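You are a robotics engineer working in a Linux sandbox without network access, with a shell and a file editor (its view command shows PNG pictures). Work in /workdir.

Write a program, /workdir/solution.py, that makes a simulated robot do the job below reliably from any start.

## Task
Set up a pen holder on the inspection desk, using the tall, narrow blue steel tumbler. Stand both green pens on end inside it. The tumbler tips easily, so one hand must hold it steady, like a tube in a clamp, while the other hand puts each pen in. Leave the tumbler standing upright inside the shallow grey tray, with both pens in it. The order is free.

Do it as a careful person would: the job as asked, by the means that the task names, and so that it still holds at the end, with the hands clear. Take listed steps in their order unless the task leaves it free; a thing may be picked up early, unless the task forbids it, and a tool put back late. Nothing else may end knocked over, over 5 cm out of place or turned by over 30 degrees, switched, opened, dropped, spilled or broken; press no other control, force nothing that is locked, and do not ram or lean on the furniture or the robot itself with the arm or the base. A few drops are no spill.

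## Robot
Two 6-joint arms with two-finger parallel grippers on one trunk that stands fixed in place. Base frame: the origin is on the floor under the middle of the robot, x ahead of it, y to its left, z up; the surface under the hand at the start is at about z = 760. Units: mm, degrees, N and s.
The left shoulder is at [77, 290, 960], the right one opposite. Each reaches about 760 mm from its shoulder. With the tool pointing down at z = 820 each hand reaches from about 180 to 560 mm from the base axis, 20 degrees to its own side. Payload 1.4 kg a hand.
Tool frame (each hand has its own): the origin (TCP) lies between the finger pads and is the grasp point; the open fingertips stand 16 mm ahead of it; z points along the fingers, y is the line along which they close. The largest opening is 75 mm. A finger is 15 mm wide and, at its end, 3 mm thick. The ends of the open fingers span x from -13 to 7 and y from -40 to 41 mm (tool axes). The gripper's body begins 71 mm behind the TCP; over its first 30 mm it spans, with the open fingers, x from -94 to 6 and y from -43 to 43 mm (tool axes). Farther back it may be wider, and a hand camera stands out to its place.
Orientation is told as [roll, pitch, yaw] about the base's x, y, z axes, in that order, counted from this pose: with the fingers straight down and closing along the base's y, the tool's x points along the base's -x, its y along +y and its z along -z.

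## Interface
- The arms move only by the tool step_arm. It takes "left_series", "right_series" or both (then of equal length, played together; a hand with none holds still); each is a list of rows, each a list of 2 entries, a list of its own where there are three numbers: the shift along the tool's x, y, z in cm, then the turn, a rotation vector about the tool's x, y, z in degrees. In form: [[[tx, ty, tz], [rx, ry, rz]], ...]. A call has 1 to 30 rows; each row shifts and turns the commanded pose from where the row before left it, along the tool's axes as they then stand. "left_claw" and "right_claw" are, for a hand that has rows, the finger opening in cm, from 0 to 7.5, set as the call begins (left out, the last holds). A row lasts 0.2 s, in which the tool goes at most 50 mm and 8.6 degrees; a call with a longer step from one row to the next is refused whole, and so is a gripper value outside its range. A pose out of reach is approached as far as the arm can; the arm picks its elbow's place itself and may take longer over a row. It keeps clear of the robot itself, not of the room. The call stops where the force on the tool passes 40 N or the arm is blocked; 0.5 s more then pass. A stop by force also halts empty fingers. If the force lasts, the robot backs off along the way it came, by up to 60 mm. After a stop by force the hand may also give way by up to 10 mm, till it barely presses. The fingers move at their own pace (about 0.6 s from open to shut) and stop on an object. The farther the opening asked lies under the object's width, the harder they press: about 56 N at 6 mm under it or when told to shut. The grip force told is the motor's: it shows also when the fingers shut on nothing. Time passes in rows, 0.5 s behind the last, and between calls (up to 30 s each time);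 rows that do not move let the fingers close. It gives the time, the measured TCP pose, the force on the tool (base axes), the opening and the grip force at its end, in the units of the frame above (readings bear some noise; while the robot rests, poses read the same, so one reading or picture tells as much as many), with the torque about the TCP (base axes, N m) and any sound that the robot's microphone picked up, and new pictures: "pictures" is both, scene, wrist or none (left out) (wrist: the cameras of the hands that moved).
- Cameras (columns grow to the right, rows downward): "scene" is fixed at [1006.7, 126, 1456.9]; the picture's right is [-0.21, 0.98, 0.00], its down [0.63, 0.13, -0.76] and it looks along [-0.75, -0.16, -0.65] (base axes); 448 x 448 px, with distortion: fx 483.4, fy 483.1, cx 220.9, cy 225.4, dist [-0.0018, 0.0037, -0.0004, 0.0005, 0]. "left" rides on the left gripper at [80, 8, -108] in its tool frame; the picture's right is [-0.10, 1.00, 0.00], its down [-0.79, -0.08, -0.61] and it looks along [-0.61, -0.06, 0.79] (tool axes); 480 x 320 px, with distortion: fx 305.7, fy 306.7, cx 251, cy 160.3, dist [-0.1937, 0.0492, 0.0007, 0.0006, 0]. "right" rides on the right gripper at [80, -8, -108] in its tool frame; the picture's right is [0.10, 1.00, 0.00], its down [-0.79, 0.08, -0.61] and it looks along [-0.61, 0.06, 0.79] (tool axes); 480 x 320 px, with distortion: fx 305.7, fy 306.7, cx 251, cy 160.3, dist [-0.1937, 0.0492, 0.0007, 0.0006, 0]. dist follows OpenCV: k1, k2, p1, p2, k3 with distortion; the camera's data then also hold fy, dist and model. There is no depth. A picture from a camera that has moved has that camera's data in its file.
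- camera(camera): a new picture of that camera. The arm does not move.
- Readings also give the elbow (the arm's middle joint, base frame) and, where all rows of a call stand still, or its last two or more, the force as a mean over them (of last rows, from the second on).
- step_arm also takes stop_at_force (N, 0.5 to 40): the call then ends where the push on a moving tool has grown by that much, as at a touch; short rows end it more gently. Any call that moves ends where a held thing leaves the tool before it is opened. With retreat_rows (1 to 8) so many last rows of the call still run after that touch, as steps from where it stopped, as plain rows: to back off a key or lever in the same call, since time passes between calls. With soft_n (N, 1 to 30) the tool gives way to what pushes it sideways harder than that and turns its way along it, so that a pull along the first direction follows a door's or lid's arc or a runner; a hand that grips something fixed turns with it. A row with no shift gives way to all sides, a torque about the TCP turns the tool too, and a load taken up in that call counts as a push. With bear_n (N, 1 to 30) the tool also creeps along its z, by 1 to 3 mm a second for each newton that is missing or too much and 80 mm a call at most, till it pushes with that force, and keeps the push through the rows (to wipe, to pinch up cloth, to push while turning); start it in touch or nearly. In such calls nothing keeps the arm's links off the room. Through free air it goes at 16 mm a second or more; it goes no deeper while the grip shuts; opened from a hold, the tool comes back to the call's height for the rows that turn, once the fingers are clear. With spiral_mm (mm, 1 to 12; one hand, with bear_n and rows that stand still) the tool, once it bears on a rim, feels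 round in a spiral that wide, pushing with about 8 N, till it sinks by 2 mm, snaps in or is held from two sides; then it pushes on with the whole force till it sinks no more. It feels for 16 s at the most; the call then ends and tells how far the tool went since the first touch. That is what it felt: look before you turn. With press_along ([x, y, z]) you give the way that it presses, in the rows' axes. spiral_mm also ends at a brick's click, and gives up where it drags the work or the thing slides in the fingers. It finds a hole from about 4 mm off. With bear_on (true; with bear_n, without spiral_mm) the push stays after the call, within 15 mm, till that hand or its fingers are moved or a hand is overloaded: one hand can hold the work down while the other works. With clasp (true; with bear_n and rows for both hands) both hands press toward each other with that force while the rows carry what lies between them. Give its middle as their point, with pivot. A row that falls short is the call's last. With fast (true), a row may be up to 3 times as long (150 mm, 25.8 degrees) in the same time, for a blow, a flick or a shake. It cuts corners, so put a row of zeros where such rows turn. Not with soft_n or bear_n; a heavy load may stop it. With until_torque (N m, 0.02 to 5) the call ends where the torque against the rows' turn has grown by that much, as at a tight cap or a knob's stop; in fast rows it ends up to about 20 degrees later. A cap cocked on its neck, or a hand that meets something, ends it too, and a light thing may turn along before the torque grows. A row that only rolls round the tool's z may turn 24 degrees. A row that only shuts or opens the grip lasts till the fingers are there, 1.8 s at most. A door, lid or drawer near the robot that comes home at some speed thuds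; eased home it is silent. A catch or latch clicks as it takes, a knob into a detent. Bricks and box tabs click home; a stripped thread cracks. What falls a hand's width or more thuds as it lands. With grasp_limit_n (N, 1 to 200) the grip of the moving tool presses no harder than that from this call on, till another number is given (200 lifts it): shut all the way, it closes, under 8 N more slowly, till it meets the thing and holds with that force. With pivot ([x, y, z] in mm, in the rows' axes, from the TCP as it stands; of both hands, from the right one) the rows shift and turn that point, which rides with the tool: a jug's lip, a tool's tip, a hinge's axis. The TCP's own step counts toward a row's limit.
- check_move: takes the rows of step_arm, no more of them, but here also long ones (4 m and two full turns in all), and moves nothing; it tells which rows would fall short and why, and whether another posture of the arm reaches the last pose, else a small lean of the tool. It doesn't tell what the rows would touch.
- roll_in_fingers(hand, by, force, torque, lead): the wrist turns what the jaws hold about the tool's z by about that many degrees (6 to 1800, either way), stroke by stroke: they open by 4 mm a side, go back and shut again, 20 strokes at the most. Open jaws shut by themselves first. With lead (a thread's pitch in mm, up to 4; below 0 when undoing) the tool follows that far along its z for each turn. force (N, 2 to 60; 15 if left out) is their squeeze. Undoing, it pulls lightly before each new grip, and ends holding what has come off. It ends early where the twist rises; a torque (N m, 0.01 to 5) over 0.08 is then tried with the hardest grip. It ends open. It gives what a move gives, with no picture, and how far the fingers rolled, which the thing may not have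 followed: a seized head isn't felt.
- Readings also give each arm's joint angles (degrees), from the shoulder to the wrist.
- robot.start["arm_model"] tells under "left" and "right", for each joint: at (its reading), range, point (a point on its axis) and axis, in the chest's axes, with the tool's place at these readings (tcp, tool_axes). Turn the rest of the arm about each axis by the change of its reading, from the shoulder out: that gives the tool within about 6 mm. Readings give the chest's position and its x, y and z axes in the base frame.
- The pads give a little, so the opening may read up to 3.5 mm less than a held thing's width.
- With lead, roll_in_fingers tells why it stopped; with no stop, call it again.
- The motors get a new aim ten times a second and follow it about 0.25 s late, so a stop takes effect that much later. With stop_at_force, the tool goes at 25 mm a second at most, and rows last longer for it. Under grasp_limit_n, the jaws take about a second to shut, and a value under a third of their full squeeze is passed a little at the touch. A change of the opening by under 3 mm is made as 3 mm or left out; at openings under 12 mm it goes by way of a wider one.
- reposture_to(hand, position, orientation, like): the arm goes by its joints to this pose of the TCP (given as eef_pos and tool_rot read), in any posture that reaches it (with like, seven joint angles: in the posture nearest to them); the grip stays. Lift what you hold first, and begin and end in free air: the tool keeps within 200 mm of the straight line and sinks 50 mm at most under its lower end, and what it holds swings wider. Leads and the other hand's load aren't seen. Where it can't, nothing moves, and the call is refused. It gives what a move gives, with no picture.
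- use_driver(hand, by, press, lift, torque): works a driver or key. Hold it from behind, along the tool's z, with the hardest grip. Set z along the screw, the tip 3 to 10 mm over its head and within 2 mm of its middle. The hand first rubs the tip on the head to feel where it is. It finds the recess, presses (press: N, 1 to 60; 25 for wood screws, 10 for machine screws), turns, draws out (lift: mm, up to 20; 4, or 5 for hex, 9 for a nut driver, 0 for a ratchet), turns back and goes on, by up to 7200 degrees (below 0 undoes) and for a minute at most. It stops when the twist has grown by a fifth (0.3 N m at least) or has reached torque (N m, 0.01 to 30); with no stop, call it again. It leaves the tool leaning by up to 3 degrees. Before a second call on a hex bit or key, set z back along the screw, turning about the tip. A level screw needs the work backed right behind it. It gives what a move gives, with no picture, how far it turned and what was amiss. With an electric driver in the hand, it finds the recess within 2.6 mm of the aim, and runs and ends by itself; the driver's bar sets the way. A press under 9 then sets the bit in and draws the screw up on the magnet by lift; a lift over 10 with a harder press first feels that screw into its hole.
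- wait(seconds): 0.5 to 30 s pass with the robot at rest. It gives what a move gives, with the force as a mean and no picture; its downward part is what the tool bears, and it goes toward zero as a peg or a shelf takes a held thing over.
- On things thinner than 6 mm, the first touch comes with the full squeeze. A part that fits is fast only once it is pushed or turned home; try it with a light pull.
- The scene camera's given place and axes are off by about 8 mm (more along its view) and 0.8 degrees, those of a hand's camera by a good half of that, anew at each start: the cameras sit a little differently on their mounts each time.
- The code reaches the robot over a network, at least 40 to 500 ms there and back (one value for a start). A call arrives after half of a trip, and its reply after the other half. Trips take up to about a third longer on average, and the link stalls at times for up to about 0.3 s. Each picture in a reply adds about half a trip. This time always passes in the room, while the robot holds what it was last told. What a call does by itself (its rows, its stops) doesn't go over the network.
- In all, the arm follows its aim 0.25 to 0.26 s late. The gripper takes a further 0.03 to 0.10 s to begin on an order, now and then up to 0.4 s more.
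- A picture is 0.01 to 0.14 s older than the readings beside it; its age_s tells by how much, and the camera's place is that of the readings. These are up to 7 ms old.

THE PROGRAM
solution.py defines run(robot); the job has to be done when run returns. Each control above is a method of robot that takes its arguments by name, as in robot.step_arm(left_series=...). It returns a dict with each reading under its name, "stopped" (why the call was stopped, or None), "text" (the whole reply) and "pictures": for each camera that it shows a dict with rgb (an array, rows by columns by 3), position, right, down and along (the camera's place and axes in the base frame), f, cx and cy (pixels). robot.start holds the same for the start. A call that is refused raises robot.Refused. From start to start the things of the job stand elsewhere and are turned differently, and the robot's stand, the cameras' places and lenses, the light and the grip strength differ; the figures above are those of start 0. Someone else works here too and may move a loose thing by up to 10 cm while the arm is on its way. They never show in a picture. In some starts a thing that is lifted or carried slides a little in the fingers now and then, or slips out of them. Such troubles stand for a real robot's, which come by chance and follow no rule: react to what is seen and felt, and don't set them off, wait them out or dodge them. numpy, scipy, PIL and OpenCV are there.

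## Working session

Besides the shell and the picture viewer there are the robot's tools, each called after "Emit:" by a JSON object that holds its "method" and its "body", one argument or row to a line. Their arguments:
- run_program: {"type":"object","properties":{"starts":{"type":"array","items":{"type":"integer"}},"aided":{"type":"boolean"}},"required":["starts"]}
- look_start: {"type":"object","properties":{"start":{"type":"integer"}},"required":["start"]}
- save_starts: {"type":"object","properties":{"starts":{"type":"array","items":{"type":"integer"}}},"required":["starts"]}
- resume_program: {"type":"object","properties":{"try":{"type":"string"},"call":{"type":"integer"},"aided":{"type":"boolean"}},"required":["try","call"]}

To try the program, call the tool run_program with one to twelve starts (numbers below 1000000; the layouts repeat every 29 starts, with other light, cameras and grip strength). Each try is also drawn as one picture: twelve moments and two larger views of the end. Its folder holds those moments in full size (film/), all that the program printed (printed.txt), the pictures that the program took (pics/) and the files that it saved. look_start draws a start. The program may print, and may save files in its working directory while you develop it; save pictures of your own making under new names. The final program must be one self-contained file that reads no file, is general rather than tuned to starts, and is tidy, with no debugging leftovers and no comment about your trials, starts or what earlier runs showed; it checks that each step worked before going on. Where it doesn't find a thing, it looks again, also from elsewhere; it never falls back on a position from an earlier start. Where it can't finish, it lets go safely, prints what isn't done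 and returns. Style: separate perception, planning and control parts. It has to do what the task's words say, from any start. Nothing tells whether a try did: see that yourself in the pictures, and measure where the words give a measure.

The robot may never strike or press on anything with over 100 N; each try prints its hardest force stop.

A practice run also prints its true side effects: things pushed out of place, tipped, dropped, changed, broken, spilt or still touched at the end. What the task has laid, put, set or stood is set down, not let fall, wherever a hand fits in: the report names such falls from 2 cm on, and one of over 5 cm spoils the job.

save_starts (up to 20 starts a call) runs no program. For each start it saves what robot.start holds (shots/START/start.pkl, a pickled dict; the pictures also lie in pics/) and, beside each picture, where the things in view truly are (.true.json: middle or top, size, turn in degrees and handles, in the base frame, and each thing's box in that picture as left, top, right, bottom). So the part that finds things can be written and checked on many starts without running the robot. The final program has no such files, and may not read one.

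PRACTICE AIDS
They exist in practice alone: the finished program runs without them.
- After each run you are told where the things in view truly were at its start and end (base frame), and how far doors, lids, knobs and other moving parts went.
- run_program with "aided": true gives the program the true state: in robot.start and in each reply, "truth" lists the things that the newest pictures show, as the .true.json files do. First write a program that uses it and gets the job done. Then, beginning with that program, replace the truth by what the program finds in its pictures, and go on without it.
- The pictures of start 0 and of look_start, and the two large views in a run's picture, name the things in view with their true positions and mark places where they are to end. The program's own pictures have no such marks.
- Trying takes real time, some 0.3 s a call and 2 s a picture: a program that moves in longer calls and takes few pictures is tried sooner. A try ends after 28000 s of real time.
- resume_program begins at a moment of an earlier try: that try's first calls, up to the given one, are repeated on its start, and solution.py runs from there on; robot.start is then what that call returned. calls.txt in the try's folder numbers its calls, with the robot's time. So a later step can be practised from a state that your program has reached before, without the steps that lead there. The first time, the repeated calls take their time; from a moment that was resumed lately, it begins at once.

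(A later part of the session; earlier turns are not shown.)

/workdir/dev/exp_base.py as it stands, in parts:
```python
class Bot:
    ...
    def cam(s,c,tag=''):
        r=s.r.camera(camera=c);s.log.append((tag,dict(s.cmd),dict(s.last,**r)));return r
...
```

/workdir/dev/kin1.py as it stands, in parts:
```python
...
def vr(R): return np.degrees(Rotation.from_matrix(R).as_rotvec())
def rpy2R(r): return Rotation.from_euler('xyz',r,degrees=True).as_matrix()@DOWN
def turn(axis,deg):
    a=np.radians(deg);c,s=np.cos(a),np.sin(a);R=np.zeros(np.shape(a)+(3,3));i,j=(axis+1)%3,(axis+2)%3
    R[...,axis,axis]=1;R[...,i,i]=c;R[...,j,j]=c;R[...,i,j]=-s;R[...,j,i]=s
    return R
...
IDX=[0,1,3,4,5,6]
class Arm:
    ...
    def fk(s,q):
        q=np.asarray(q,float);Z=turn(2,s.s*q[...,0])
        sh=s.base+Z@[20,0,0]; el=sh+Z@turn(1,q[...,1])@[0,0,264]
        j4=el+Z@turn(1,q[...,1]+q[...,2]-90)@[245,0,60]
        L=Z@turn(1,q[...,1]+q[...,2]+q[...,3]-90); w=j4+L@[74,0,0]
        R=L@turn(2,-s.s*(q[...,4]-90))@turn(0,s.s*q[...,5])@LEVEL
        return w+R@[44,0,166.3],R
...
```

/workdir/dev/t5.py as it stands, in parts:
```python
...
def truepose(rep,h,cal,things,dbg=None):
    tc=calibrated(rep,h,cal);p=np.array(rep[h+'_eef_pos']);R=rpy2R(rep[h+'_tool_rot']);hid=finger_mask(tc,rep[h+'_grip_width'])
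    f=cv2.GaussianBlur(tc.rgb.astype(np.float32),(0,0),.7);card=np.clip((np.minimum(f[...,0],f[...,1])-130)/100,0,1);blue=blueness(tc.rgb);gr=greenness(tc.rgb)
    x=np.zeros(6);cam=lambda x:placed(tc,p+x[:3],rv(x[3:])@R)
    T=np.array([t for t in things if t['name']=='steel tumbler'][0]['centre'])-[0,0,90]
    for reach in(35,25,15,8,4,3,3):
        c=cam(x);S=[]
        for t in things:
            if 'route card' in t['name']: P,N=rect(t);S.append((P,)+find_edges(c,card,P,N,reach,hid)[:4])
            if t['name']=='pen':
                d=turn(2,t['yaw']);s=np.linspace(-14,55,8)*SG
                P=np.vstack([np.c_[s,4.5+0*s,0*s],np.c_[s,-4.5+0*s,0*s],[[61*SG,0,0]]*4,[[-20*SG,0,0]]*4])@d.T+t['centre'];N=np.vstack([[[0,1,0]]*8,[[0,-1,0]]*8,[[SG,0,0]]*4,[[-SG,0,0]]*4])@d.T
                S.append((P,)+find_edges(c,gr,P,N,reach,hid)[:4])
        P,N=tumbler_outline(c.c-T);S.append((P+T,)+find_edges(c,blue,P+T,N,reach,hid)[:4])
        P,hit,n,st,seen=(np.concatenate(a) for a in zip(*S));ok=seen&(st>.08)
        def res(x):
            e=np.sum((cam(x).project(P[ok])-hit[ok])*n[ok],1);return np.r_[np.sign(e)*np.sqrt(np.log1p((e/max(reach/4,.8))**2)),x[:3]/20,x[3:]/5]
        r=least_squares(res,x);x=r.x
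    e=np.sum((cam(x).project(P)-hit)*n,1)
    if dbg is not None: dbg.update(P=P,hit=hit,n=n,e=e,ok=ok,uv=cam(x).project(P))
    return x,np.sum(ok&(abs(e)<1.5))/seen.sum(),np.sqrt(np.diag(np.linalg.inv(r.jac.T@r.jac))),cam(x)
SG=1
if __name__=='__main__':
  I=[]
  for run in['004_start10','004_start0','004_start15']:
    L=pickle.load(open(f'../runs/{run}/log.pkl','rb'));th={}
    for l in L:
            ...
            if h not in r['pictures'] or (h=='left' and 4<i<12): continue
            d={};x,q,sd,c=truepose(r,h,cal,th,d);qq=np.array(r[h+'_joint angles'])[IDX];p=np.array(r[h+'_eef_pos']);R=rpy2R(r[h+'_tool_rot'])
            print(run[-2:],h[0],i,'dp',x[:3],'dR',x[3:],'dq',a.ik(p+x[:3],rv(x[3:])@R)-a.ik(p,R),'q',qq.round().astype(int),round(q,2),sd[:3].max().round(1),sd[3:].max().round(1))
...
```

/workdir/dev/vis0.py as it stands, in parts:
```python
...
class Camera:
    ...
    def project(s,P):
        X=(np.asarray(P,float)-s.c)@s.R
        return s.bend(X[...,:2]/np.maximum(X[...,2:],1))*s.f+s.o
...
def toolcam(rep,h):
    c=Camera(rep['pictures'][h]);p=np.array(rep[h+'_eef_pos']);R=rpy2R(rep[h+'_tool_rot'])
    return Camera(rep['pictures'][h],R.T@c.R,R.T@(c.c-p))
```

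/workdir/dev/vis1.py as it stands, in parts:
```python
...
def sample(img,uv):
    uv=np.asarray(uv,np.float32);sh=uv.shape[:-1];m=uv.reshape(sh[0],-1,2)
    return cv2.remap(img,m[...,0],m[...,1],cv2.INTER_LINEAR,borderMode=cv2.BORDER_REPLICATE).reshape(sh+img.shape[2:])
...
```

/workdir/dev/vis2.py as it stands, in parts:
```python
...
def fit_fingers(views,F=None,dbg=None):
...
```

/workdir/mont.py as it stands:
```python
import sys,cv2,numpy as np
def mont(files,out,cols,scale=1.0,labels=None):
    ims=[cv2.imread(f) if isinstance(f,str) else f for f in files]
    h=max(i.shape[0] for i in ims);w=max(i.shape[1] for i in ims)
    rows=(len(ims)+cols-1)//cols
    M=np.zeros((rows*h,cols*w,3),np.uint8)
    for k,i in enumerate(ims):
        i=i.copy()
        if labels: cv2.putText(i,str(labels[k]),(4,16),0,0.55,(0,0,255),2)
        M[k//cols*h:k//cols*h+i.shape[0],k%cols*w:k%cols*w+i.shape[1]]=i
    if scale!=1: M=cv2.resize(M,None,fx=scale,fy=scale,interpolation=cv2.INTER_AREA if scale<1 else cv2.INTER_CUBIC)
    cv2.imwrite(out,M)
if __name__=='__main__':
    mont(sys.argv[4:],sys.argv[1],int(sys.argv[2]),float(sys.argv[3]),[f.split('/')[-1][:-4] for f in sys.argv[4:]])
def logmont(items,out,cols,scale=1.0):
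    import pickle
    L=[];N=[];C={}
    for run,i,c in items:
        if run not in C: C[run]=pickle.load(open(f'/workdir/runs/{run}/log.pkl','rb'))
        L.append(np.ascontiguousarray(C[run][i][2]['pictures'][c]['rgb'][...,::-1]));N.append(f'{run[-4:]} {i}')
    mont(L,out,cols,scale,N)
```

```bash
cd /workdir/dev; sed -i 's/^SG=1/SG=-1/' t5.py; time python3 t5.py; cat ../summ.py; cd ..; python3 summ.py | head -40
```

```text
10 r 0 dp [2.3 0.8 3.3] dR [ 0.5 -0.2  1.5] dq [-0.   0.3 -1.1  0.5 -0.5 -1.5] q [14 10 96 74 90 14] 0.83 0.6 0.1
10 r 1 dp [ 4.  -0.6  4.5] dR [0.5 0.1 1.9] dq [-0.3  1.1 -2.   1.1 -0.9 -2. ] q [ -6  -6 105  71  89  -6] 0.96 1.0 0.2
10 r 14 dp [ 4.3 -0.4  4.1] dR [0.6 0.6 1.7] dq [-0.3  1.4 -2.9  1.9 -0.8 -1.9] q [ 7 21 86 69 90  7] 1.0 0.8 0.2
10 r 15 dp [ 2.6 -0.2  4.9] dR [0.1 0.7 1.4] dq [-0.2  1.  -2.4  2.  -0.7 -1.5] q [  8   8 103  50  92   8] 0.95 1.1 0.2
10 r 16 dp [ 3.7 -0.6  1.4] dR [-0.6  0.2  1.8] dq [-0.4  0.8 -1.1  0.4 -0.9 -2.1] q [ 10  -8 126  24  96   8] 1.0 2.6 0.5
10 r 17 dp [-4.3 -0.3 -1.2] dR [ 1.  -1.6  1.3] dq [-0.5 -2.3  3.2 -2.4 -1.4 -1.4] q [  7   7 103  51  82 -22] 0.75 2.1 0.5
10 r 18 dp [4.5 0.5 2.5] dR [-0.3  0.9  1.7] dq [-0.1  1.6 -2.5  1.5 -0.4 -1.7] q [ 10   9 102  54 102  38] 0.9 1.8 0.4
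10 r 19 dp [2.9 1.9 2.2] dR [-0.4  0.4  1.6] dq [ 0.4  1.2 -2.1  1.3  0.1 -1.2] q [  2  10 100  59  91  62] 1.0 2.6 0.6
10 r 20 dp [2.5 0.6 1.8] dR [0.8 0.2 1.9] dq [-0.4  0.2 -0.7  0.5 -1.2 -2.1] q [ 15  13  97  60  92 -45] 0.86 0.8 0.2
10 r 21 dp [2.7 0.2 1.6] dR [1.3 0.8 2.1] dq [-1.   0.3 -1.1  1.1 -2.  -2.8] q [ 17  11 113  47  93 -83] 0.87 1.2 0.3
10 r 22 dp [ 4.6 -0.8  4.6] dR [0.6 0.9 2.3] dq [-0.5  1.4 -3.   2.3 -1.2 -2.6] q [  8  18 101  51  92   8] 0.88 1.1 0.2
10 r 23 dp [-2.5 -3.9  8.3] dR [ 2.8 -1.   1.5] dq [-2.4 -1.5  0.5  0.1 -3.5 -3.4] q [  2   8 116  47  90 101] 0.88 4.2 1.5
10 r 24 dp [1.8 0.2 5.1] dR [-0.   0.6  1.3] dq [-0.1  0.7 -2.1  1.9 -0.5 -1.3] q [  9   8 104  49  93   8] 0.93 1.6 0.3
10 r 25 dp [1.9 1.5 0.7] dR [-0.1  0.1  1.9] dq [ 0.1  0.5 -1.   0.5 -0.5 -1.7] q [ 7 30 85 46 93  6] 0.88 2.5 0.6
10 r 26 dp [1.  0.9 3.2] dR [-0.   0.3  1.4] dq [ 0.   0.3 -1.2  1.1 -0.5 -1.3] q [ 17  13 108  40  96  16] 0.85 0.6 0.1
10 l 0 dp [6.6 3.5 7.8] dR [2.9 4.2 0.8] dq [-1.   5.7 -8.5  7.9  0.4 -0.2] q [31 16 88 75 90 31] 0.98 1.8 0.3
10 l 2 dp [ 1.6 -1.8  1.9] dR [0.1 4.2 0.1] dq [ 0.2  4.3 -4.8  4.6 -0.2  0.3] q [ 4 -4 98 70 91  4] 0.83 1.3 0.2
10 l 3 dp [ 1.7  9.1 -1.6] dR [2.4 3.4 0.5] dq [-1.2  3.5 -4.6  5.5  0.2 -0.8] q [ 30  15  82  66  80 -32] 0.81 0.6 0.1
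10 l 4 dp [ 0.9  5.9 -7.6] dR [ 2.   3.1 -0.4] dq [-0.8  3.  -2.9  4.2 -0.1 -1.5] q [ 24   3 118  26  66 -32] 0.68 0.6 0.2
10 l 13 dp [  1.9 -11.    7. ] dR [0.3 4.9 0.6] dq [ 2.9  4.7 -6.3  6.3  1.7  3.2] q [ -7  -9 109  60  87  -7] 0.84 2.0 0.3
t0 r 0 dp [ 5.4 -6.9  0.6] dR [-4.6  1.6  1. ] dq [ 0.2  3.8 -4.6  4.5  3.2 -0.8] q [30 13 91 74 90 30] 0.97 0.5 0.1
t0 r 1 dp [ 1.3 -5.9 -2.2] dR [-1.7  4.3  1.6] dq [ 0.3  4.  -3.1  3.1  1.9 -1.6] q [ -6  -5 103  72  89  -6] 0.88 2.9 0.4
t0 r 14 dp [ 0.9 -4.3  2.7] dR [-3.5  3.6  1.4] dq [ 0.8  4.  -5.8  5.8  2.9 -0.8] q [ 8 21 86 68 91  8] 0.88 1.8 0.3
t0 r 15 dp [-2.2  2.2 -0.8] dR [-5.3  3.3  0.3] dq [ 2.8  3.4 -4.2  5.   5.2  1. ] q [  9   8 103  50  93   8] 0.71 1.5 0.3
t0 r 16 dp [ -3.9  -1.8 -14. ] dR [-2.7  2.5 -1.5] dq [1.4 2.2 0.1 0.7 3.6 1. ] q [ 10  -8 126  24  96   8] 0.74 1.6 0.4
t0 r 17 dp [ 1.9 -4.5 -0.8] dR [-3.4  4.   0.7] dq [ 0.6  4.3 -5.4  5.7  2.7 -0.9] q [  8   7 104  50  83 -21] 0.86 1.4 0.4
t0 r 18 dp [ 2.6 -8.1 -3.3] dR [-2.5  3.6  0.9] dq [-0.5  3.8 -4.1  3.8  1.5 -1.9] q [ 10   9 102  54 103  38] 0.83 1.8 0.5
t0 r 19 dp [ 0.8 -6.1 -0.3] dR [-1.9  4.5  1.7] dq [-0.2  4.5 -5.9  5.9  1.4 -2.1] q [  2  10 100  60  91  62] 0.85 2.5 0.6
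t0 r 20 dp [  6.9 -11.7  13.5] dR [-3.2  5.4  0.9] dq [ -1.2   6.2 -10.7  10.5   1.6  -2.3] q [ 15  13  97  60  92 -45] 0.91 2.3 0.5
t0 r 21 dp [ 1.  -6.4 -9.7] dR [-3.7  0.9  1.3] dq [ 0.4  2.2  0.2 -0.5  3.2 -1.3] q [ 17  11 113  47  92 -83] 0.82 2.4 0.5
t0 r 22 dp [-1.3 -3.6  4.2] dR [-4.   3.7  1.9] dq [ 1.2  3.2 -5.1  6.1  3.3 -1.2] q [  8  18 101  51  92   8] 0.86 1.6 0.4
t0 r 23 dp [ -2.8 -19.2 -27.3] dR [ 1.7 -0.8  3.9] dq [-5.   2.2  4.7 -7.4 -3.2 -8.5] q [  2   8 116  46  90 101] 0.92 9.9 4.3
t0 r 24 dp [-1.4  1.4 -1.3] dR [-5.1  3.3  0.3] dq [ 2.5  3.5 -4.1  4.8  4.9  0.8] q [  8   8 104  50  92   8] 0.72 1.5 0.3
t0 r 25 dp [ 3.  -0.3 -5.7] dR [-3.   4.   1.1] dq [ 0.9  5.1 -7.1  6.3  2.3 -1. ] q [ 7 30 84 46 92  7] 0.75 1.2 0.4
t0 r 26 dp [-2.8 -0.9  5.8] dR [-5.   4.  -0.1] dq [ 1.7  3.7 -6.5  8.2  3.8  0.8] q [ 17  13 109  40  96  16] 0.79 1.2 0.3
t0 l 0 dp [ 0.3 -6.3  0.8] dR [-0.6 -1.3  2.2] dq [ 0.7 -0.8  0.6 -1.3  0.2  2.9] q [31 15 90 75 90 31] 0.79 0.5 0.1
t0 l 2 dp [-4.5 -0.2  0.2] dR [-2.2 -2.2  1.7] dq [-1.2 -3.2  3.  -2.2 -1.9  1. ] q [ 4 -4 99 70 91  4] 0.9 1.3 0.2
t0 l 3 dp [-3.6 -3.5  3.2] dR [-1.8 -0.7  1.8] dq [ 0.4 -1.8  1.4 -1.6 -0.4  2.5] q [ 35   1  98  64  79 -33] 0.91 0.6 0.1
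t0 l 4 dp [-10.7   3.1  -7.6] dR [-6.2 -1.9  2.7] dq [-2.  -6.1  9.5 -9.6 -3.6  3.8] q [ 27 -11 131  30  64 -36] 0.54 0.8 0.3
t0 l 13 dp [ -2.  -15.4  -4.6] dR [-1.2 -2.7  3.4] dq [ 2.8 -3.3  4.2 -3.8  0.9  6.2] q [ -7  -9 108  61  87  -6] 0.79 5.5 0.8
15 r 0 dp [3.6 1.5 2.8] dR [-0.4  1.1 -2. ] dq [-0.4  1.7 -2.7  2.  -0.2  1.5] q [30 14 91 75 90 30] 0.79 0.7 0.1
15 r 1 dp [-0.1 -2.   2.3] dR [ 1.9  0.9 -1.7] dq [-1.7  1.1 -1.5  1.5 -1.8  0.2] q [ -6  -5 104  71  89  -6] 0.87 1.5 0.2
15 r 14 dp [ 1.4 -1.6  5.3] dR [ 0.9  1.6 -2.1] dq [-0.9  1.6 -3.3  3.1 -1.   1.2] q [ 8 20 87 68 90  7] 0.78 1.3 0.3
15 r 15 dp [-1.9 -3.3  2.6] dR [ 1.6  1.6 -2.1] dq [-1.4  0.7 -1.5  2.3 -1.4  1.2] q [  8   8 103  50  93   8] 0.75 1.1 0.2
15 r 16 dp [ 5.1 12.6  5.8] dR [-1.8  1.5 -1.4] dq [ 3.5  3.  -4.8  4.1  4.1  3. ] q [ 10  -8 126  24  96   8] 0.86 3.4 0.7
15 r 17 dp [-3.1  1.  -2.3] dR [ 1.6  0.9 -1.9] dq [-0.6 -0.1  0.7 -0.1 -1.2  1.8] q [  7   7 103  50  82 -21] 0.83 0.6 0.1
15 r 18 dp [ 30.9  11.1 -15.3] dR [-2.9 -0.8  0. ] dq [ 2.3  7.4 -5.4 -1.9  3.5  1.5] q [ 10   9 102  54 102  38] 0.73 6.8 1.3
15 r 19 dp [  3.1 -15.   -4.7] dR [ 4.   1.1 -0.4] dq [-4.6  1.8 -0.5 -0.1 -4.7 -3.5] q [  2  11 100  60  91  62] 0.98 5.0 1.7
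15 r 20 dp [-1.7 -5.3  1.5] dR [ 1.3  1.2 -1.9] dq [-1.6  0.4 -1.1  1.6 -1.5  0.6] q [ 14  13  96  61  92 -45] 0.89 1.4 0.2
15 r 21 dp [ 7.5 -1.9 14.8] dR [-1.2  3.7 -1.1] dq [-0.6  3.9 -8.7  8.7  0.2  0.5] q [ 17  11 112  48  93 -83] 0.98 2.5 0.5
15 r 22 dp [ 2.7 -6.2 -0.3] dR [ 2.6  2.1 -1. ] dq [-2.4  2.  -2.6  2.3 -3.  -0.9] q [  8  18 101  51  92   8] 0.68 1.1 0.3
15 r 23 dp [ -1.6 -17.   -0.3] dR [6.1 0.3 0.2] dq [-6.4  0.8  0.4 -0.3 -7.1 -5.5] q [  1   8 116  46  90 101] 0.92 10.1 3.9
15 r 24 dp [11.5 35.1 16.8] dR [-6.6  0.7 -0.8] dq [  8.5   6.  -11.1   8.1   8.8   7. ] q [  8   8 104  49  93   9] 0.58 1.7 0.3
15 r 25 dp [  1.2  -3.5 -14. ] dR [ 4.4  0.2 -1.7] dq [-2.2  0.6  2.4 -3.2 -4.3  1. ] q [ 7 30 84 46 92  6] 0.67 4.8 0.7
15 r 26 dp [-0.5 -0.5  2.2] dR [ 0.7  1.5 -2.1] dq [-0.6  0.8 -1.7  2.3 -0.6  1.8] q [ 17  13 109  40  95  16] 0.79 0.6 0.2
15 l 0 dp [6.6 0.  6.7] dR [ 2.   0.4 -1.4] dq [ 0.2  2.8 -5.2  3.8  1.5 -1.2] q [33 18 85 76 90 33] 0.94 1.9 0.2
15 l 2 dp [ 4.6 -8.4  9.5] dR [ 2.5  1.5 -0.8] dq [ 3.1  3.2 -5.4  4.   2.8  1.7] q [ 4 -4 98 71 91  4] 0.81 1.0 0.2
15 l 3 dp [4.2 0.2 2.7] dR [ 2.  -0.4 -0.7] dq [ 0.5  1.6 -2.8  2.   1.8 -0.7] q [ 30  15  83  66  80 -32] 0.91 0.6 0.1
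15 l 4 dp [ 4.7 -5.1  2.3] dR [ 2.9  0.6 -0.2] dq [ 1.7  2.4 -4.2  3.6  2.8  0.1] q [ 24   2 119  26  66 -33] 0.74 0.5 0.1
15 l 13 dp [-6.1  5.2 -7.4] dR [-0.8 -0.7 -0.9] dq [-2.  -1.8  3.3 -1.9 -1.8 -2.4] q [ -6  -8 109  60  88  -6] 0.7 1.4 0.2
import json,pickle,glob,numpy as np
for s in range(40):
    t={}
    for c in ['scene','left','right']:
        for th in json.load(open(f'shots/{s}/pics/000_{c}.true.json'))['things']:
            if 'centre' in th: t[(th['name'],tuple(th['centre']))]=th
    d=pickle.load(open(f'shots/{s}/start.pkl','rb'))
    o=[]
    for (n,c),th in sorted(t.items()):
        if n in('steel tumbler','pen','sample tray'):
            o.append(f"{n[-4:]} {[int(x) for x in c]} {[int(x) for x in th['size']]} y{int(th['yaw'])}")
    print(s,' | '.join(o))
    print('     ',sorted(set(n for n,c in t if n not in ('steel tumbler','pen','sample tray'))), d['pictures']['scene']['position'], d['left_eef_pos'], d['right_eef_pos'], d['chest position'])
0 pen [488, -130, 765] [142, 12, 10] y154 | pen [507, -242, 765] [142, 12, 10] y7 | tray [451, 229, 780] [200, 150, 40] y63 | bler [345, 8, 850] [68, 68, 180] y156
      ['QC PASS stamp', 'cord route card', 'head route card', 'ink pad', 'qc desk right drawer'] [1006.7  126.  1456.9] [308.7, 124.8, 970.2] [309.9, -132.9, 973.3] [-0.1, -0.1, 960.2]
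1 pen [294, -161, 765] [142, 12, 10] y-143 | pen [426, -55, 765] [142, 12, 10] y95 | tray [370, 371, 780] [200, 150, 40] y-11 | bler [351, 95, 850] [68, 68, 180] y67
      ['QC PASS stamp', 'cord route card', 'head route card', 'ink pad', 'qc desk right drawer'] [ 964.8   99.8 1365.1] [312.2, 240.6, 1030.0] [268.4, -52.4, 969.7] [0.0, -0.1, 959.9]
2 pen [434, -45, 765] [142, 12, 10] y59 | pen [558, -119, 765] [142, 12, 10] y-84 | tray [490, 198, 780] [200, 150, 40] y92 | bler [563, 13, 850] [68, 68, 180] y32
      [] [ 888.3   76.4 1537.8] [302.2, 138.4, 1011.3] [297.6, -149.2, 1014.0] [0.0, 0.1, 959.9]
3 pen [428, -47, 765] [142, 12, 10] y-76 | pen [473, -352, 765] [142, 12, 10] y135 | tray [518, 214, 780] [200, 150, 40] y90 | bler [564, -66, 850] [68, 68, 180] y90
      ['cord route card', 'head route card', 'ink pad'] [1148.3  193.3 1834.6] [318.0, 102.0, 970.5] [279.5, -182.8, 1032.3] [0.0, -0.1, 960.0]
4 pen [306, -162, 765] [142, 12, 10] y-66 | pen [376, -317, 765] [142, 12, 10] y-124 | tray [384, 311, 780] [200, 150, 40] y98 | bler [315, 68, 850] [68, 68, 180] y85
      ['ball bearing', 'carbon brush', 'cord route card', 'head route card', 'ink pad', 'qc desk right drawer', 'rocker switch'] [ 605.4  431.7 1642.7] [259.7, 81.9, 990.7] [308.7, -136.2, 973.2] [0.1, -0.2, 960.1]
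5 pen [330, -115, 765] [142, 12, 10] y-102 | pen [465, -209, 765] [142, 12, 10] y106 | tray [427, 211, 780] [200, 150, 40] y171 | bler [518, 47, 850] [68, 68, 180] y-162
      ['head route card'] [ 946.7 -264.5 1371.6] [251.1, 104.5, 1016.1] [307.7, -124.0, 991.4] [-0.1, -0.1, 960.0]
6 pen [471, -313, 765] [142, 12, 10] y-12 | pen [513, -91, 765] [142, 12, 10] y110 | tray [449, 195, 780] [200, 150, 40] y171 | bler [371, 36, 850] [68, 68, 180] y32
      ['QC PASS stamp', 'head route card', 'ink pad', 'qc desk right drawer'] [ 960.2  134.8 1597.7] [271.8, 449.0, 1012.1] [299.1, -148.0, 969.5] [0.1, -0.0, 959.9]
7 pen [381, -154, 765] [142, 12, 10] y59 | pen [393, -313, 765] [142, 12, 10] y121 | tray [421, 128, 780] [200, 150, 40] y-3 | bler [495, -41, 850] [68, 68, 180] y-68
      ['cord route card', 'head route card', 'ink pad'] [ 887.2  -42.  1489.4] [260.2, 73.4, 970.5] [281.0, -179.5, 1009.8] [-0.1, -0.2, 960.1]
8 pen [337, -332, 765] [142, 12, 10] y-57 | pen [446, -229, 765] [142, 12, 10] y0 | tray [447, 306, 780] [200, 150, 40] y-104 | bler [494, -82, 850] [68, 68, 180] y121
      ['QC PASS stamp', 'cord route card', 'head route card', 'ink pad'] [ 726.8  395.  1599.9] [318.4, 99.1, 970.2] [271.1, -194.2, 1029.6] [0.1, -0.0, 959.9]
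9 pen [359, -262, 765] [142, 12, 10] y-131 | pen [477, -121, 765] [142, 12, 10] y176 | tray [440, 317, 780] [200, 150, 40] y-85 | bler [404, 14, 850] [68, 68, 180] y-109
      ['cord route card', 'head route card', 'ink pad'] [ 842.1  -78.6 1598.9] [305.7, 125.5, 969.7] [255.4, -97.6, 1015.5] [-0.2, 0.2, 960.1]
10 pen [312, -186, 765] [142, 12, 10] y123 | pen [458, -338, 765] [142, 12, 10] y67 | tray [365, 286, 780] [200, 150, 40] y-147 | bler [429, 4, 850] [68, 68, 180] y-140
      ['QC PASS stamp', 'ball bearing', 'carbon brush', 'cord route card', 'grey rag', 'head route card', 'ink pad', 'qc desk right drawer', 'rocker switch'] [ 831.3  -38.5 1665.6] [312.0, 120.5, 970.2] [325.5, -221.5, 969.8] [0.1, 0.1, 960.0]
11 pen [367, -114, 765] [142, 12, 10] y-160 | pen [409, -342, 765] [142, 12, 10] y7 | tray [431, 323, 780] [200, 150, 40] y100 | bler [397, 134, 850] [68, 68, 180] y-51
      ['QC PASS stamp', 'cord route card', 'head route card', 'ink pad', 'qc desk right drawer'] [ 983.1 -352.3 1381.1] [292.5, 160.5, 1021.8] [316.3, -108.9, 970.1] [-0.1, 0.1, 959.8]
12 pen [367, -173, 765] [142, 12, 10] y-39 | pen [500, -82, 765] [142, 12, 10] y-142 | tray [418, 357, 780] [200, 150, 40] y-131 | bler [344, 84, 850] [68, 68, 180] y-102
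      ['cord route card', 'head route card', 'ink pad', 'qc desk right drawer'] [ 800.2 -319.  1463.7] [300.0, 148.4, 1028.6] [319.7, -98.3, 969.9] [0.1, 0.0, 960.0]
13 pen [431, -168, 765] [142, 12, 10] y-84 | pen [450, -333, 765] [142, 12, 10] y-142 | tray [544, 257, 780] [200, 150, 40] y55 | bler [557, -137, 850] [68, 68, 180] y-135
      [] [ 436.7 -624.4 1536.1] [270.3, 43.2, 970.0] [303.1, -251.5, 1032.8] [-0.1, -0.1, 959.9]
14 pen [332, -150, 765] [142, 12, 10] y-162 | pen [410, -310, 765] [142, 12, 10] y-85 | tray [339, 259, 780] [200, 150, 40] y167 | bler [326, 24, 850] [68, 68, 180] y-36
      ['cord route card', 'head route card', 'ink pad'] [ 942.4 -323.8 1371.2] [267.0, 64.5, 970.1] [293.0, -158.2, 1023.9] [-0.0, 0.1, 960.0]
15 pen [453, -300, 765] [142, 12, 10] y10 | pen [523, -49, 765] [142, 12, 10] y-75 | tray [527, 286, 780] [200, 150, 40] y-87 | bler [425, 3, 850] [68, 68, 180] y96
      ['cord route card', 'head route card', 'ink pad'] [ 979.5 -119.  1519.3] [315.5, 106.0, 970.1] [307.5, -127.3, 969.8] [0.0, 0.1, 959.8]
16 pen [341, -92, 765] [142, 12, 10] y109 | pen [372, -283, 765] [142, 12, 10] y-107 | tray [411, 249, 780] [200, 150, 40] y98 | bler [452, -169, 850] [68, 68, 180] y86
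      ['cord route card', 'head route card', 'ink pad'] [ 985.1  -45.1 1405.6] [270.3, 42.7, 970.3] [294.6, -262.0, 1007.3] [0.1, -0.0, 959.9]
17 pen [380, -390, 765] [142, 12, 10] y87 | pen [449, -148, 765] [142, 12, 10] y13 | tray [447, 196, 780] [200, 150, 40] y7 | bler [497, -18, 850] [68, 68, 180] y118
      ['head route card', 'ink pad', 'qc desk right drawer'] [ 443.8 -764.4 1441.8] [256.9, 88.5, 1026.2] [346.5, -188.7, 969.7] [-0.1, -0.1, 960.0]
18 pen [471, -206, 765] [142, 12, 10] y-174 | pen [557, -88, 765] [142, 12, 10] y-94 | tray [484, 263, 780] [200, 150, 40] y144 | bler [496, -28, 850] [68, 68, 180] y178
      ['head route card'] [ 992.1  199.9 1462. ] [303.1, 138.1, 1012.4] [297.6, -149.0, 1008.5] [-0.1, -0.1, 960.0]
19 pen [383, -259, 765] [142, 12, 10] y-4 | pen [393, -26, 765] [142, 12, 10] y-32 | tray [407, 255, 780] [200, 150, 40] y-144 | bler [437, 68, 850] [68, 68, 180] y89
      ['QC PASS stamp', 'cord route card', 'head route card', 'ink pad'] [ 699.5 -490.3 1427.4] [340.5, 200.9, 970.1] [247.0, -114.4, 1028.4] [-0.2, 0.2, 959.8]
real	0m7.348s
user	0m7.042s
sys	0m0.371s
```

View /workdir/start0/pics/000_scene.png

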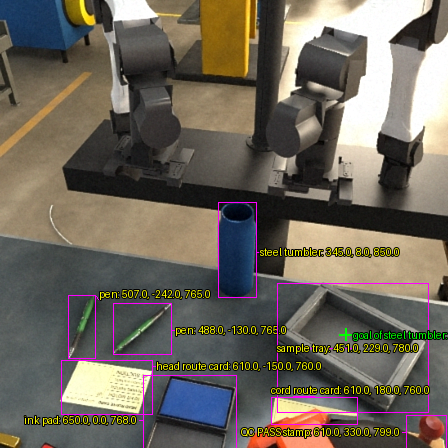

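```bash
cd /workdir; python3 -c "
from mont import *
logmont([('004_start10',i,'right') for i in (14,15,20,22)]+[('004_start0',i,'right') for i in (14,19)]+[('004_start10',3,'left'),('004_start0',3,'left'),('004_start15',3,'left')],'pics/m1.png',3)
mont([f'shots/{s}/pics/000_scene.png' for s in range(1,13)],'pics/m2.png',4,0.9,list(range(1,13)))
"
```

```text
(no output)
```

View /workdir/pics/m1.png

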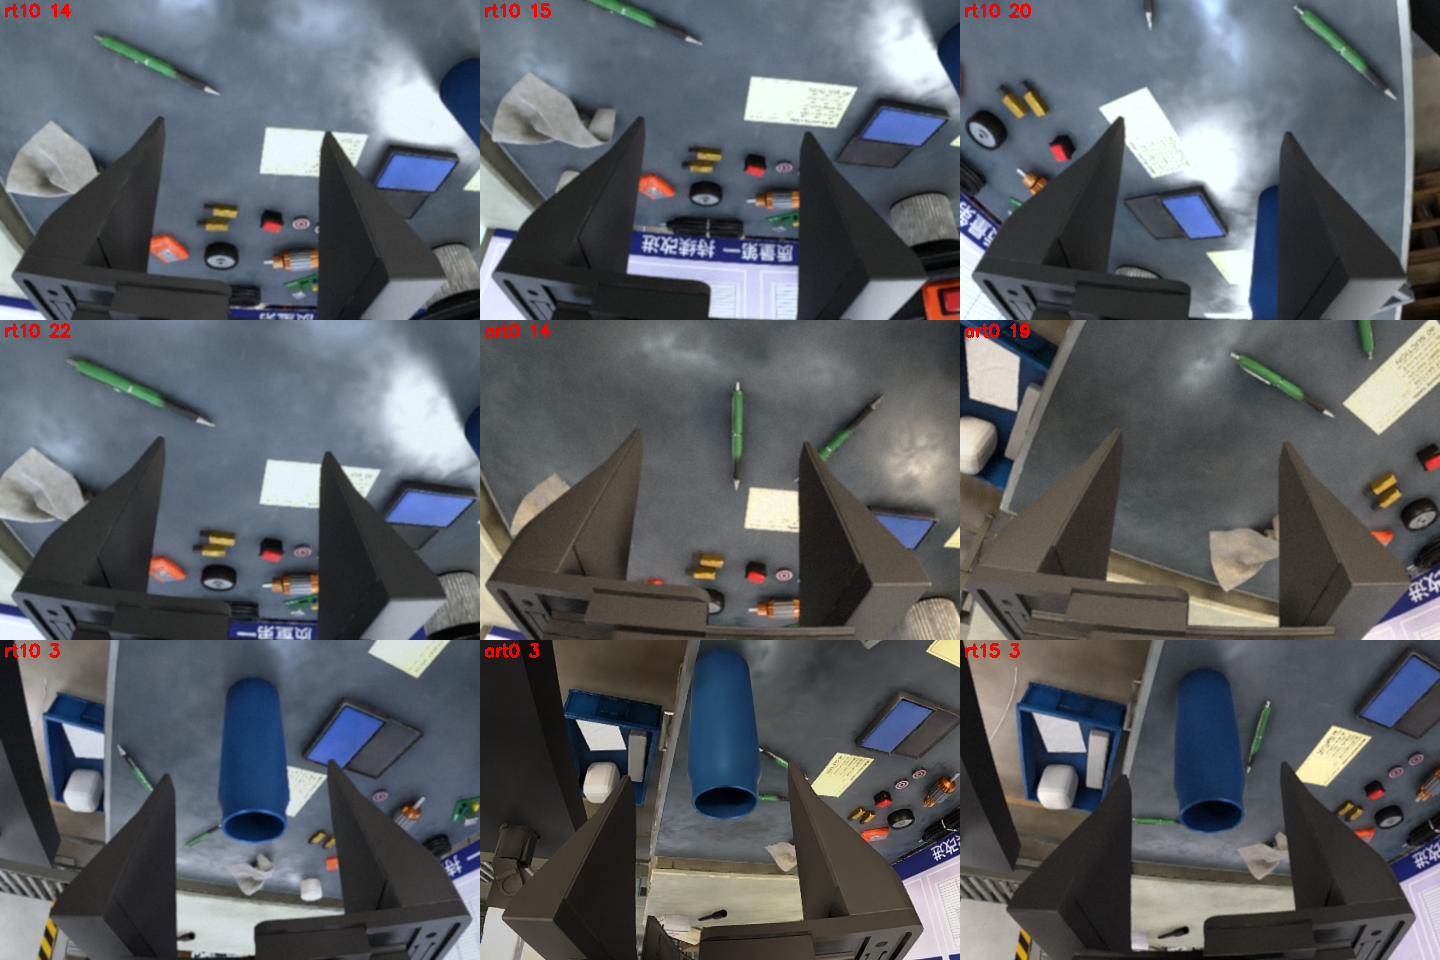

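View /workdir/pics/m2.png

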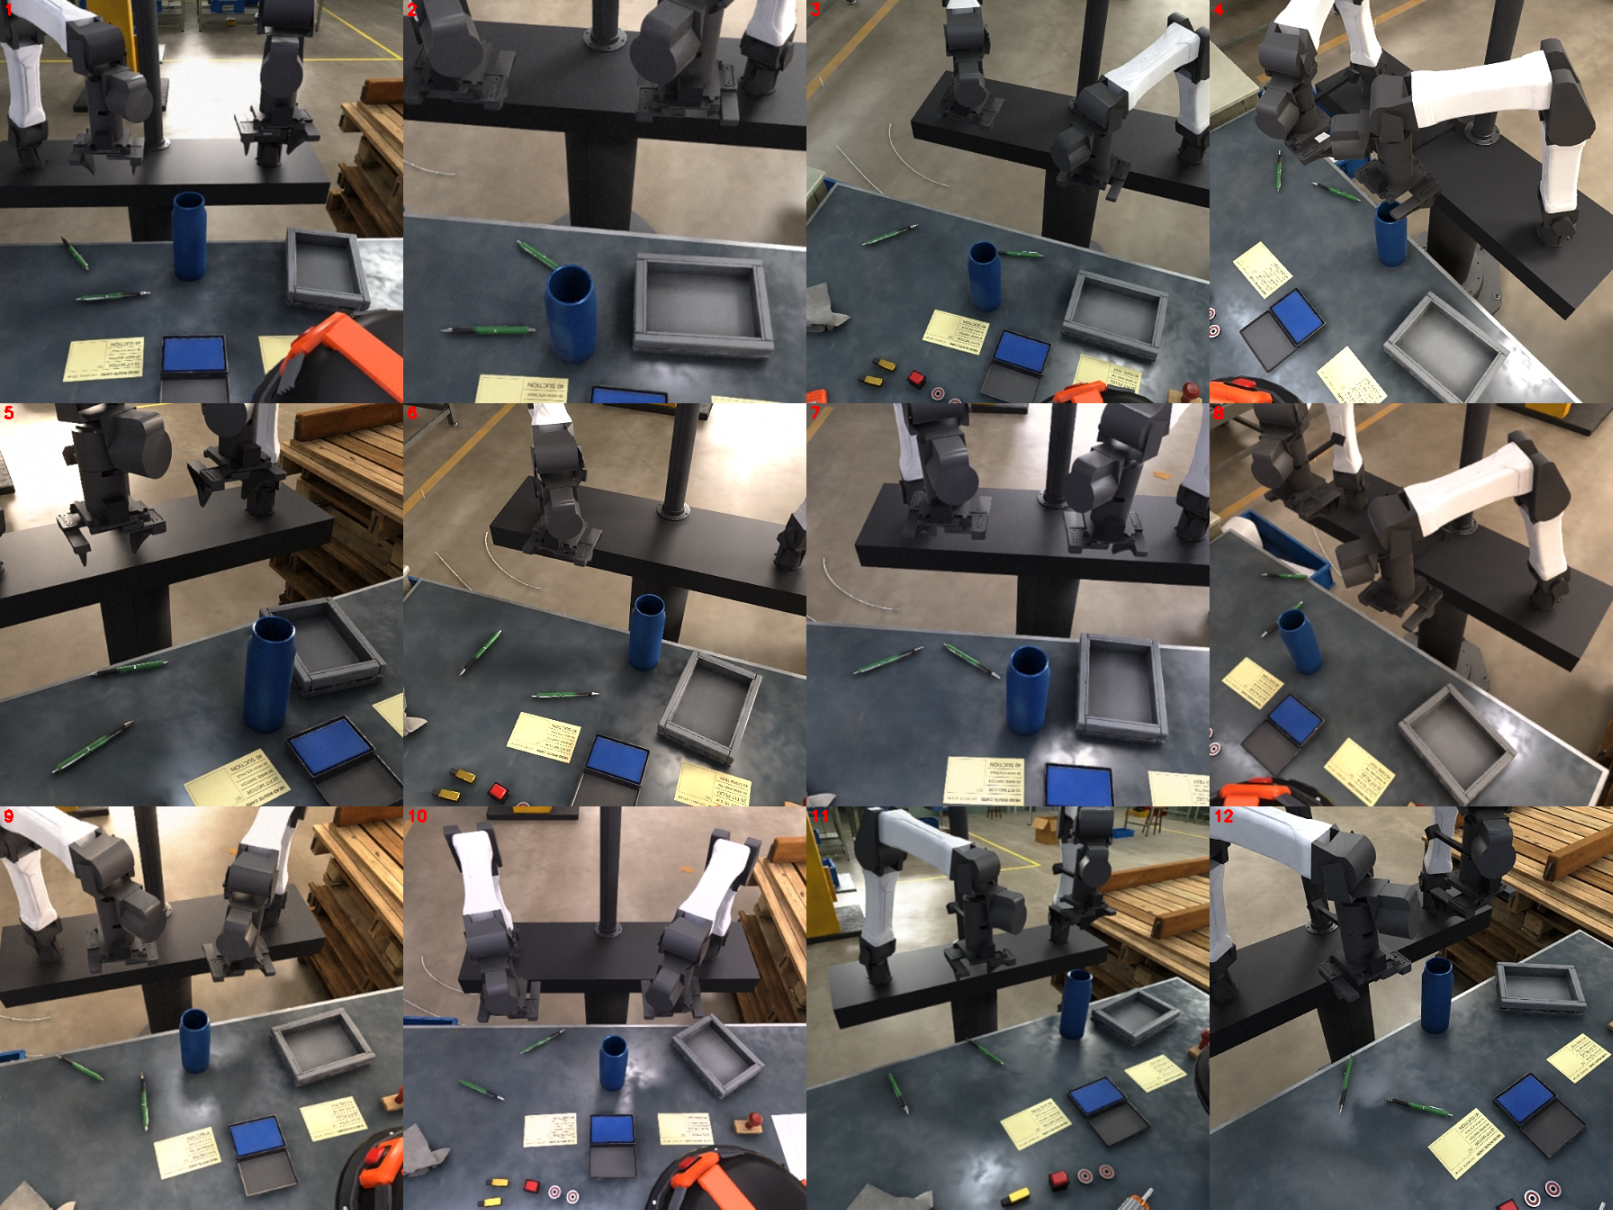

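```bash
cd /workdir/dev; cat > t6.py <<'E'
exec(open('t5.py').read().split("if __name__")[0].replace("np.sqrt(np.diag(np.linalg.inv(r.jac.T@r.jac))),cam(x)","r.jac.T@r.jac,cam(x)"))
def jac(a,q):
    p,R=a.fk(q);P,Q=a.fk(q+np.eye(6)*.01);return np.c_[P-p,vr(Q@R.T)].T/.01
for run in['004_start10','004_start0','004_start15','005_start2']:
    L=pickle.load(open(f'../runs/{run}/log.pkl','rb'));th={}
    for l in L:
        for t in l[2].get('truth',[]):
            if 'centre' in t: th[(t['name'],tuple(t['centre']))]=t
    th=list(th.values())
    for h in('right','left'):
        cal,_=fit_fingers([(toolcam(L[0][2],h),75)]);a=Arm(h);D=[]
        for i,l in enumerate(L):
            r=l[2]
            if h not in r['pictures'] or (h=='left' and 4<i<12 and '004' in run): continue
            x,q,H,c=truepose(r,h,cal,th);qq=np.array(r[h+'_joint angles'])[IDX]
            if q>0.7: D.append((i,x,H,qq,rpy2R(r[h+'_tool_rot'])))
        if len(D)<4: continue
        blk=lambda Z:np.kron(np.eye(2),Z)
        for name,M in dict(dq=lambda q,R:jac(a,q),yaw=lambda q,R:blk(turn(2,a.s*q[0])),base=lambda q,R:np.eye(6)).items():
            W=[np.linalg.inv(np.linalg.inv(H)*4+np.diag([1,1,1,.2,.2,.2])**2) for i,x,H,q,R in D];w=np.ones(len(D))
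            for it in range(8):
                A=sum(k*M(d[3],d[4]).T@V@M(d[3],d[4]) for d,V,k in zip(D,W,w));b=sum(k*M(d[3],d[4]).T@V@d[1] for d,V,k in zip(D,W,w));s=np.linalg.solve(A,b)
                chi=np.array([np.sqrt((d[1]-M(d[3],d[4])@s)@V@(d[1]-M(d[3],d[4])@s)) for d,V in zip(D,W)]);w=1/(1+(chi/3)**2)
            print(run,h,name,s,'chi',np.median(chi).round(1),chi)
        print([d[0] for d in D])
E
python3 t6.py
```

```text
004_start10 right dq [-0.1  0.3 -1.1  0.9 -0.6 -1.6] chi 1.9 [2.5 2.3 2.  1.5 1.3 4.5 3.  2.5 2.3 3.9 3.4 2.1 1.5 1.8 1.  1.1 1.2 1.1 1.  0.8]
004_start10 right yaw [1.6 0.1 3.3 0.2 0.3 1.6] chi 2.1 [2.8 2.9 2.2 1.3 3.  5.4 2.7 1.7 3.  4.3 3.3 2.6 1.4 2.  0.8 1.  1.2 1.  1.  0.8]
004_start10 right base [1.6 0.4 3.3 0.1 0.3 1.6] chi 2.1 [2.7 3.1 2.3 1.3 3.  5.4 2.7 1.6 3.  4.4 3.3 2.5 1.4 1.9 0.9 1.  1.2 1.1 1.  0.9]
[0, 1, 14, 15, 16, 17, 18, 19, 20, 21, 22, 23, 24, 25, 26, 27, 28, 29, 30, 31]
004_start10 left dq [-0.9  4.  -5.4  5.7  0.2 -0.4] chi 4.8 [2.7 6.9 2.2 9.3]
004_start10 left yaw [-0.1  3.4  1.  -0.   4.1  0.3] chi 5.6 [4.9 4.3 6.3 7.3]
004_start10 left base [ 1.9 -2.4  2.4  0.2  4.2  0.1] chi 9.6 [13.7  0.4 15.9  5.5]
[0, 2, 3, 13]
004_start0 right dq [ 0.7  3.3 -4.2  4.8  2.8 -0.8] chi 3.5 [6.  2.5 2.7 3.2 6.3 2.  1.8 3.1 4.7 4.9 3.5 2.6 3.2 4.9 3.8 3.2 4.9 5.7 4.1]
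004_start0 right yaw [-0.5 -5.2 -1.4 -2.7  4.   0.9] chi 4.1 [5.1 3.  3.1 3.8 7.6 1.7 1.2 3.6 5.  4.6 4.2 4.  3.8 5.2 4.2 3.9 4.1 5.4 4.4]
004_start0 right base [ 0.5 -4.9 -1.2 -3.4  3.5  0.8] chi 4.8 [11.6  6.6  3.2  3.6  7.5  1.9  1.2  5.2  5.5  6.   4.5  5.3  3.5  5.5  4.3  4.8  4.2  5.2  4.2]
[0, 1, 14, 15, 16, 17, 18, 19, 20, 21, 22, 23, 24, 25, 26, 27, 28, 30, 31]
004_start0 left dq [ 0.4 -1.6  1.3 -1.6 -0.4  2.6] chi 3.8 [3.  4.6 1.  5.9]
004_start0 left yaw [-0.8 -4.8  2.9 -1.2 -1.7  1.9] chi 4.8 [6.  3.5 0.8 6.4]
004_start0 left base [-1.9 -4.5  2.5 -1.5 -1.4  2. ] chi 3.8 [3.8 3.7 3.8 6.6]
[0, 2, 3, 13]
004_start15 right dq [-0.9  0.8 -1.8  2.3 -1.   1.4] chi 2.2 [ 4.5  2.2  2.1  1.9  3.4  4.5 25.5  3.8  2.6  6.4  2.   1.1  1.7  2.1  2.4  1.2  2. ]
004_start15 right yaw [-0.6 -1.3  3.1  1.3  1.3 -1.9] chi 2.1 [ 4.9  1.8  2.   2.1  4.3  4.6 25.5  3.6  3.   6.3  2.6  1.1  1.5  1.9  1.8  1.3  1.6]
004_start15 right base [-0.2 -1.3  3.   0.9  1.5 -1.9] chi 2.6 [ 5.5  4.3  2.1  2.4  4.3  4.8 25.4  4.   3.1  6.5  2.6  1.1  1.6  2.   2.1  1.2  1.7]
[0, 1, 14, 15, 16, 17, 18, 19, 20, 21, 23, 26, 27, 28, 29, 30, 31]
004_start15 left dq [ 0.6  1.7 -2.9  2.2  1.6 -0.7] chi 5.3 [2.3 5.6 1.6 5.3 8. ]
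004_start15 left yaw [ 3.5  1.6  3.2  1.7  0.8 -0.9] chi 5.5 [2.8 5.5 2.  5.8 7.7]
004_start15 left base [ 4.2 -0.8  3.   1.9  0.  -0.9] chi 5.5 [2.9 6.2 2.3 5.5 8.5]
[0, 2, 3, 4, 13]
005_start2 left dq [ 1.   1.5 -3.2  2.5  2.8  1.6] chi 0.6 [2.8 0.5 0.5 0.6 0.4 0.7 0.6]
005_start2 left yaw [2.5 0.1 4.7 1.7 1.3 1.5] chi 0.4 [5.7 0.7 0.4 0.3 0.4 0.5 0.4]
005_start2 left base [ 2.4 -0.7  4.7  2.   0.7  1.5] chi 0.4 [7.1 0.7 0.4 0.3 0.4 0.4 0.4]
[0, 1, 3, 5, 7, 9, 11]
```

```bash
cd /workdir/dev; cat > t7.py <<'E'
import sys,json;sys.path.append('..');from mont import mont
for f in('kin1','vis0','vis1'): exec(open(f+'.py').read())
I=[]
for s in range(40):
    d=pickle.load(open(f'../shots/{s}/start.pkl','rb'));c=Camera(d['pictures']['scene'])
    t=[t for t in json.load(open(f'../shots/{s}/pics/000_scene.true.json'))['things'] if t['name']=='sample tray']
    if not t: print(s,'none');continue
    t=t[0];u,v=np.meshgrid(np.arange(-130,130.,1.25),np.arange(-110,110.,1.25))
    P=np.dstack([u,v,20+0*u])@turn(2,t['yaw']).T+t['centre']
    I.append(sample(c.rgb,c.project(P))[...,::-1].copy())
mont(I,'../pics/m1.png',8,1,list(range(40)))
E
python3 t7.py
```

```text
Traceback (most recent call last):
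  File "/workdir/dev/t7.py", line 9, in <module>
    P=np.dstack([u,v,20+0*u])@turn(2,t['yaw']).T+t['centre']
                                                 ~^^^^^^^^^^
KeyError: 'centre'
```

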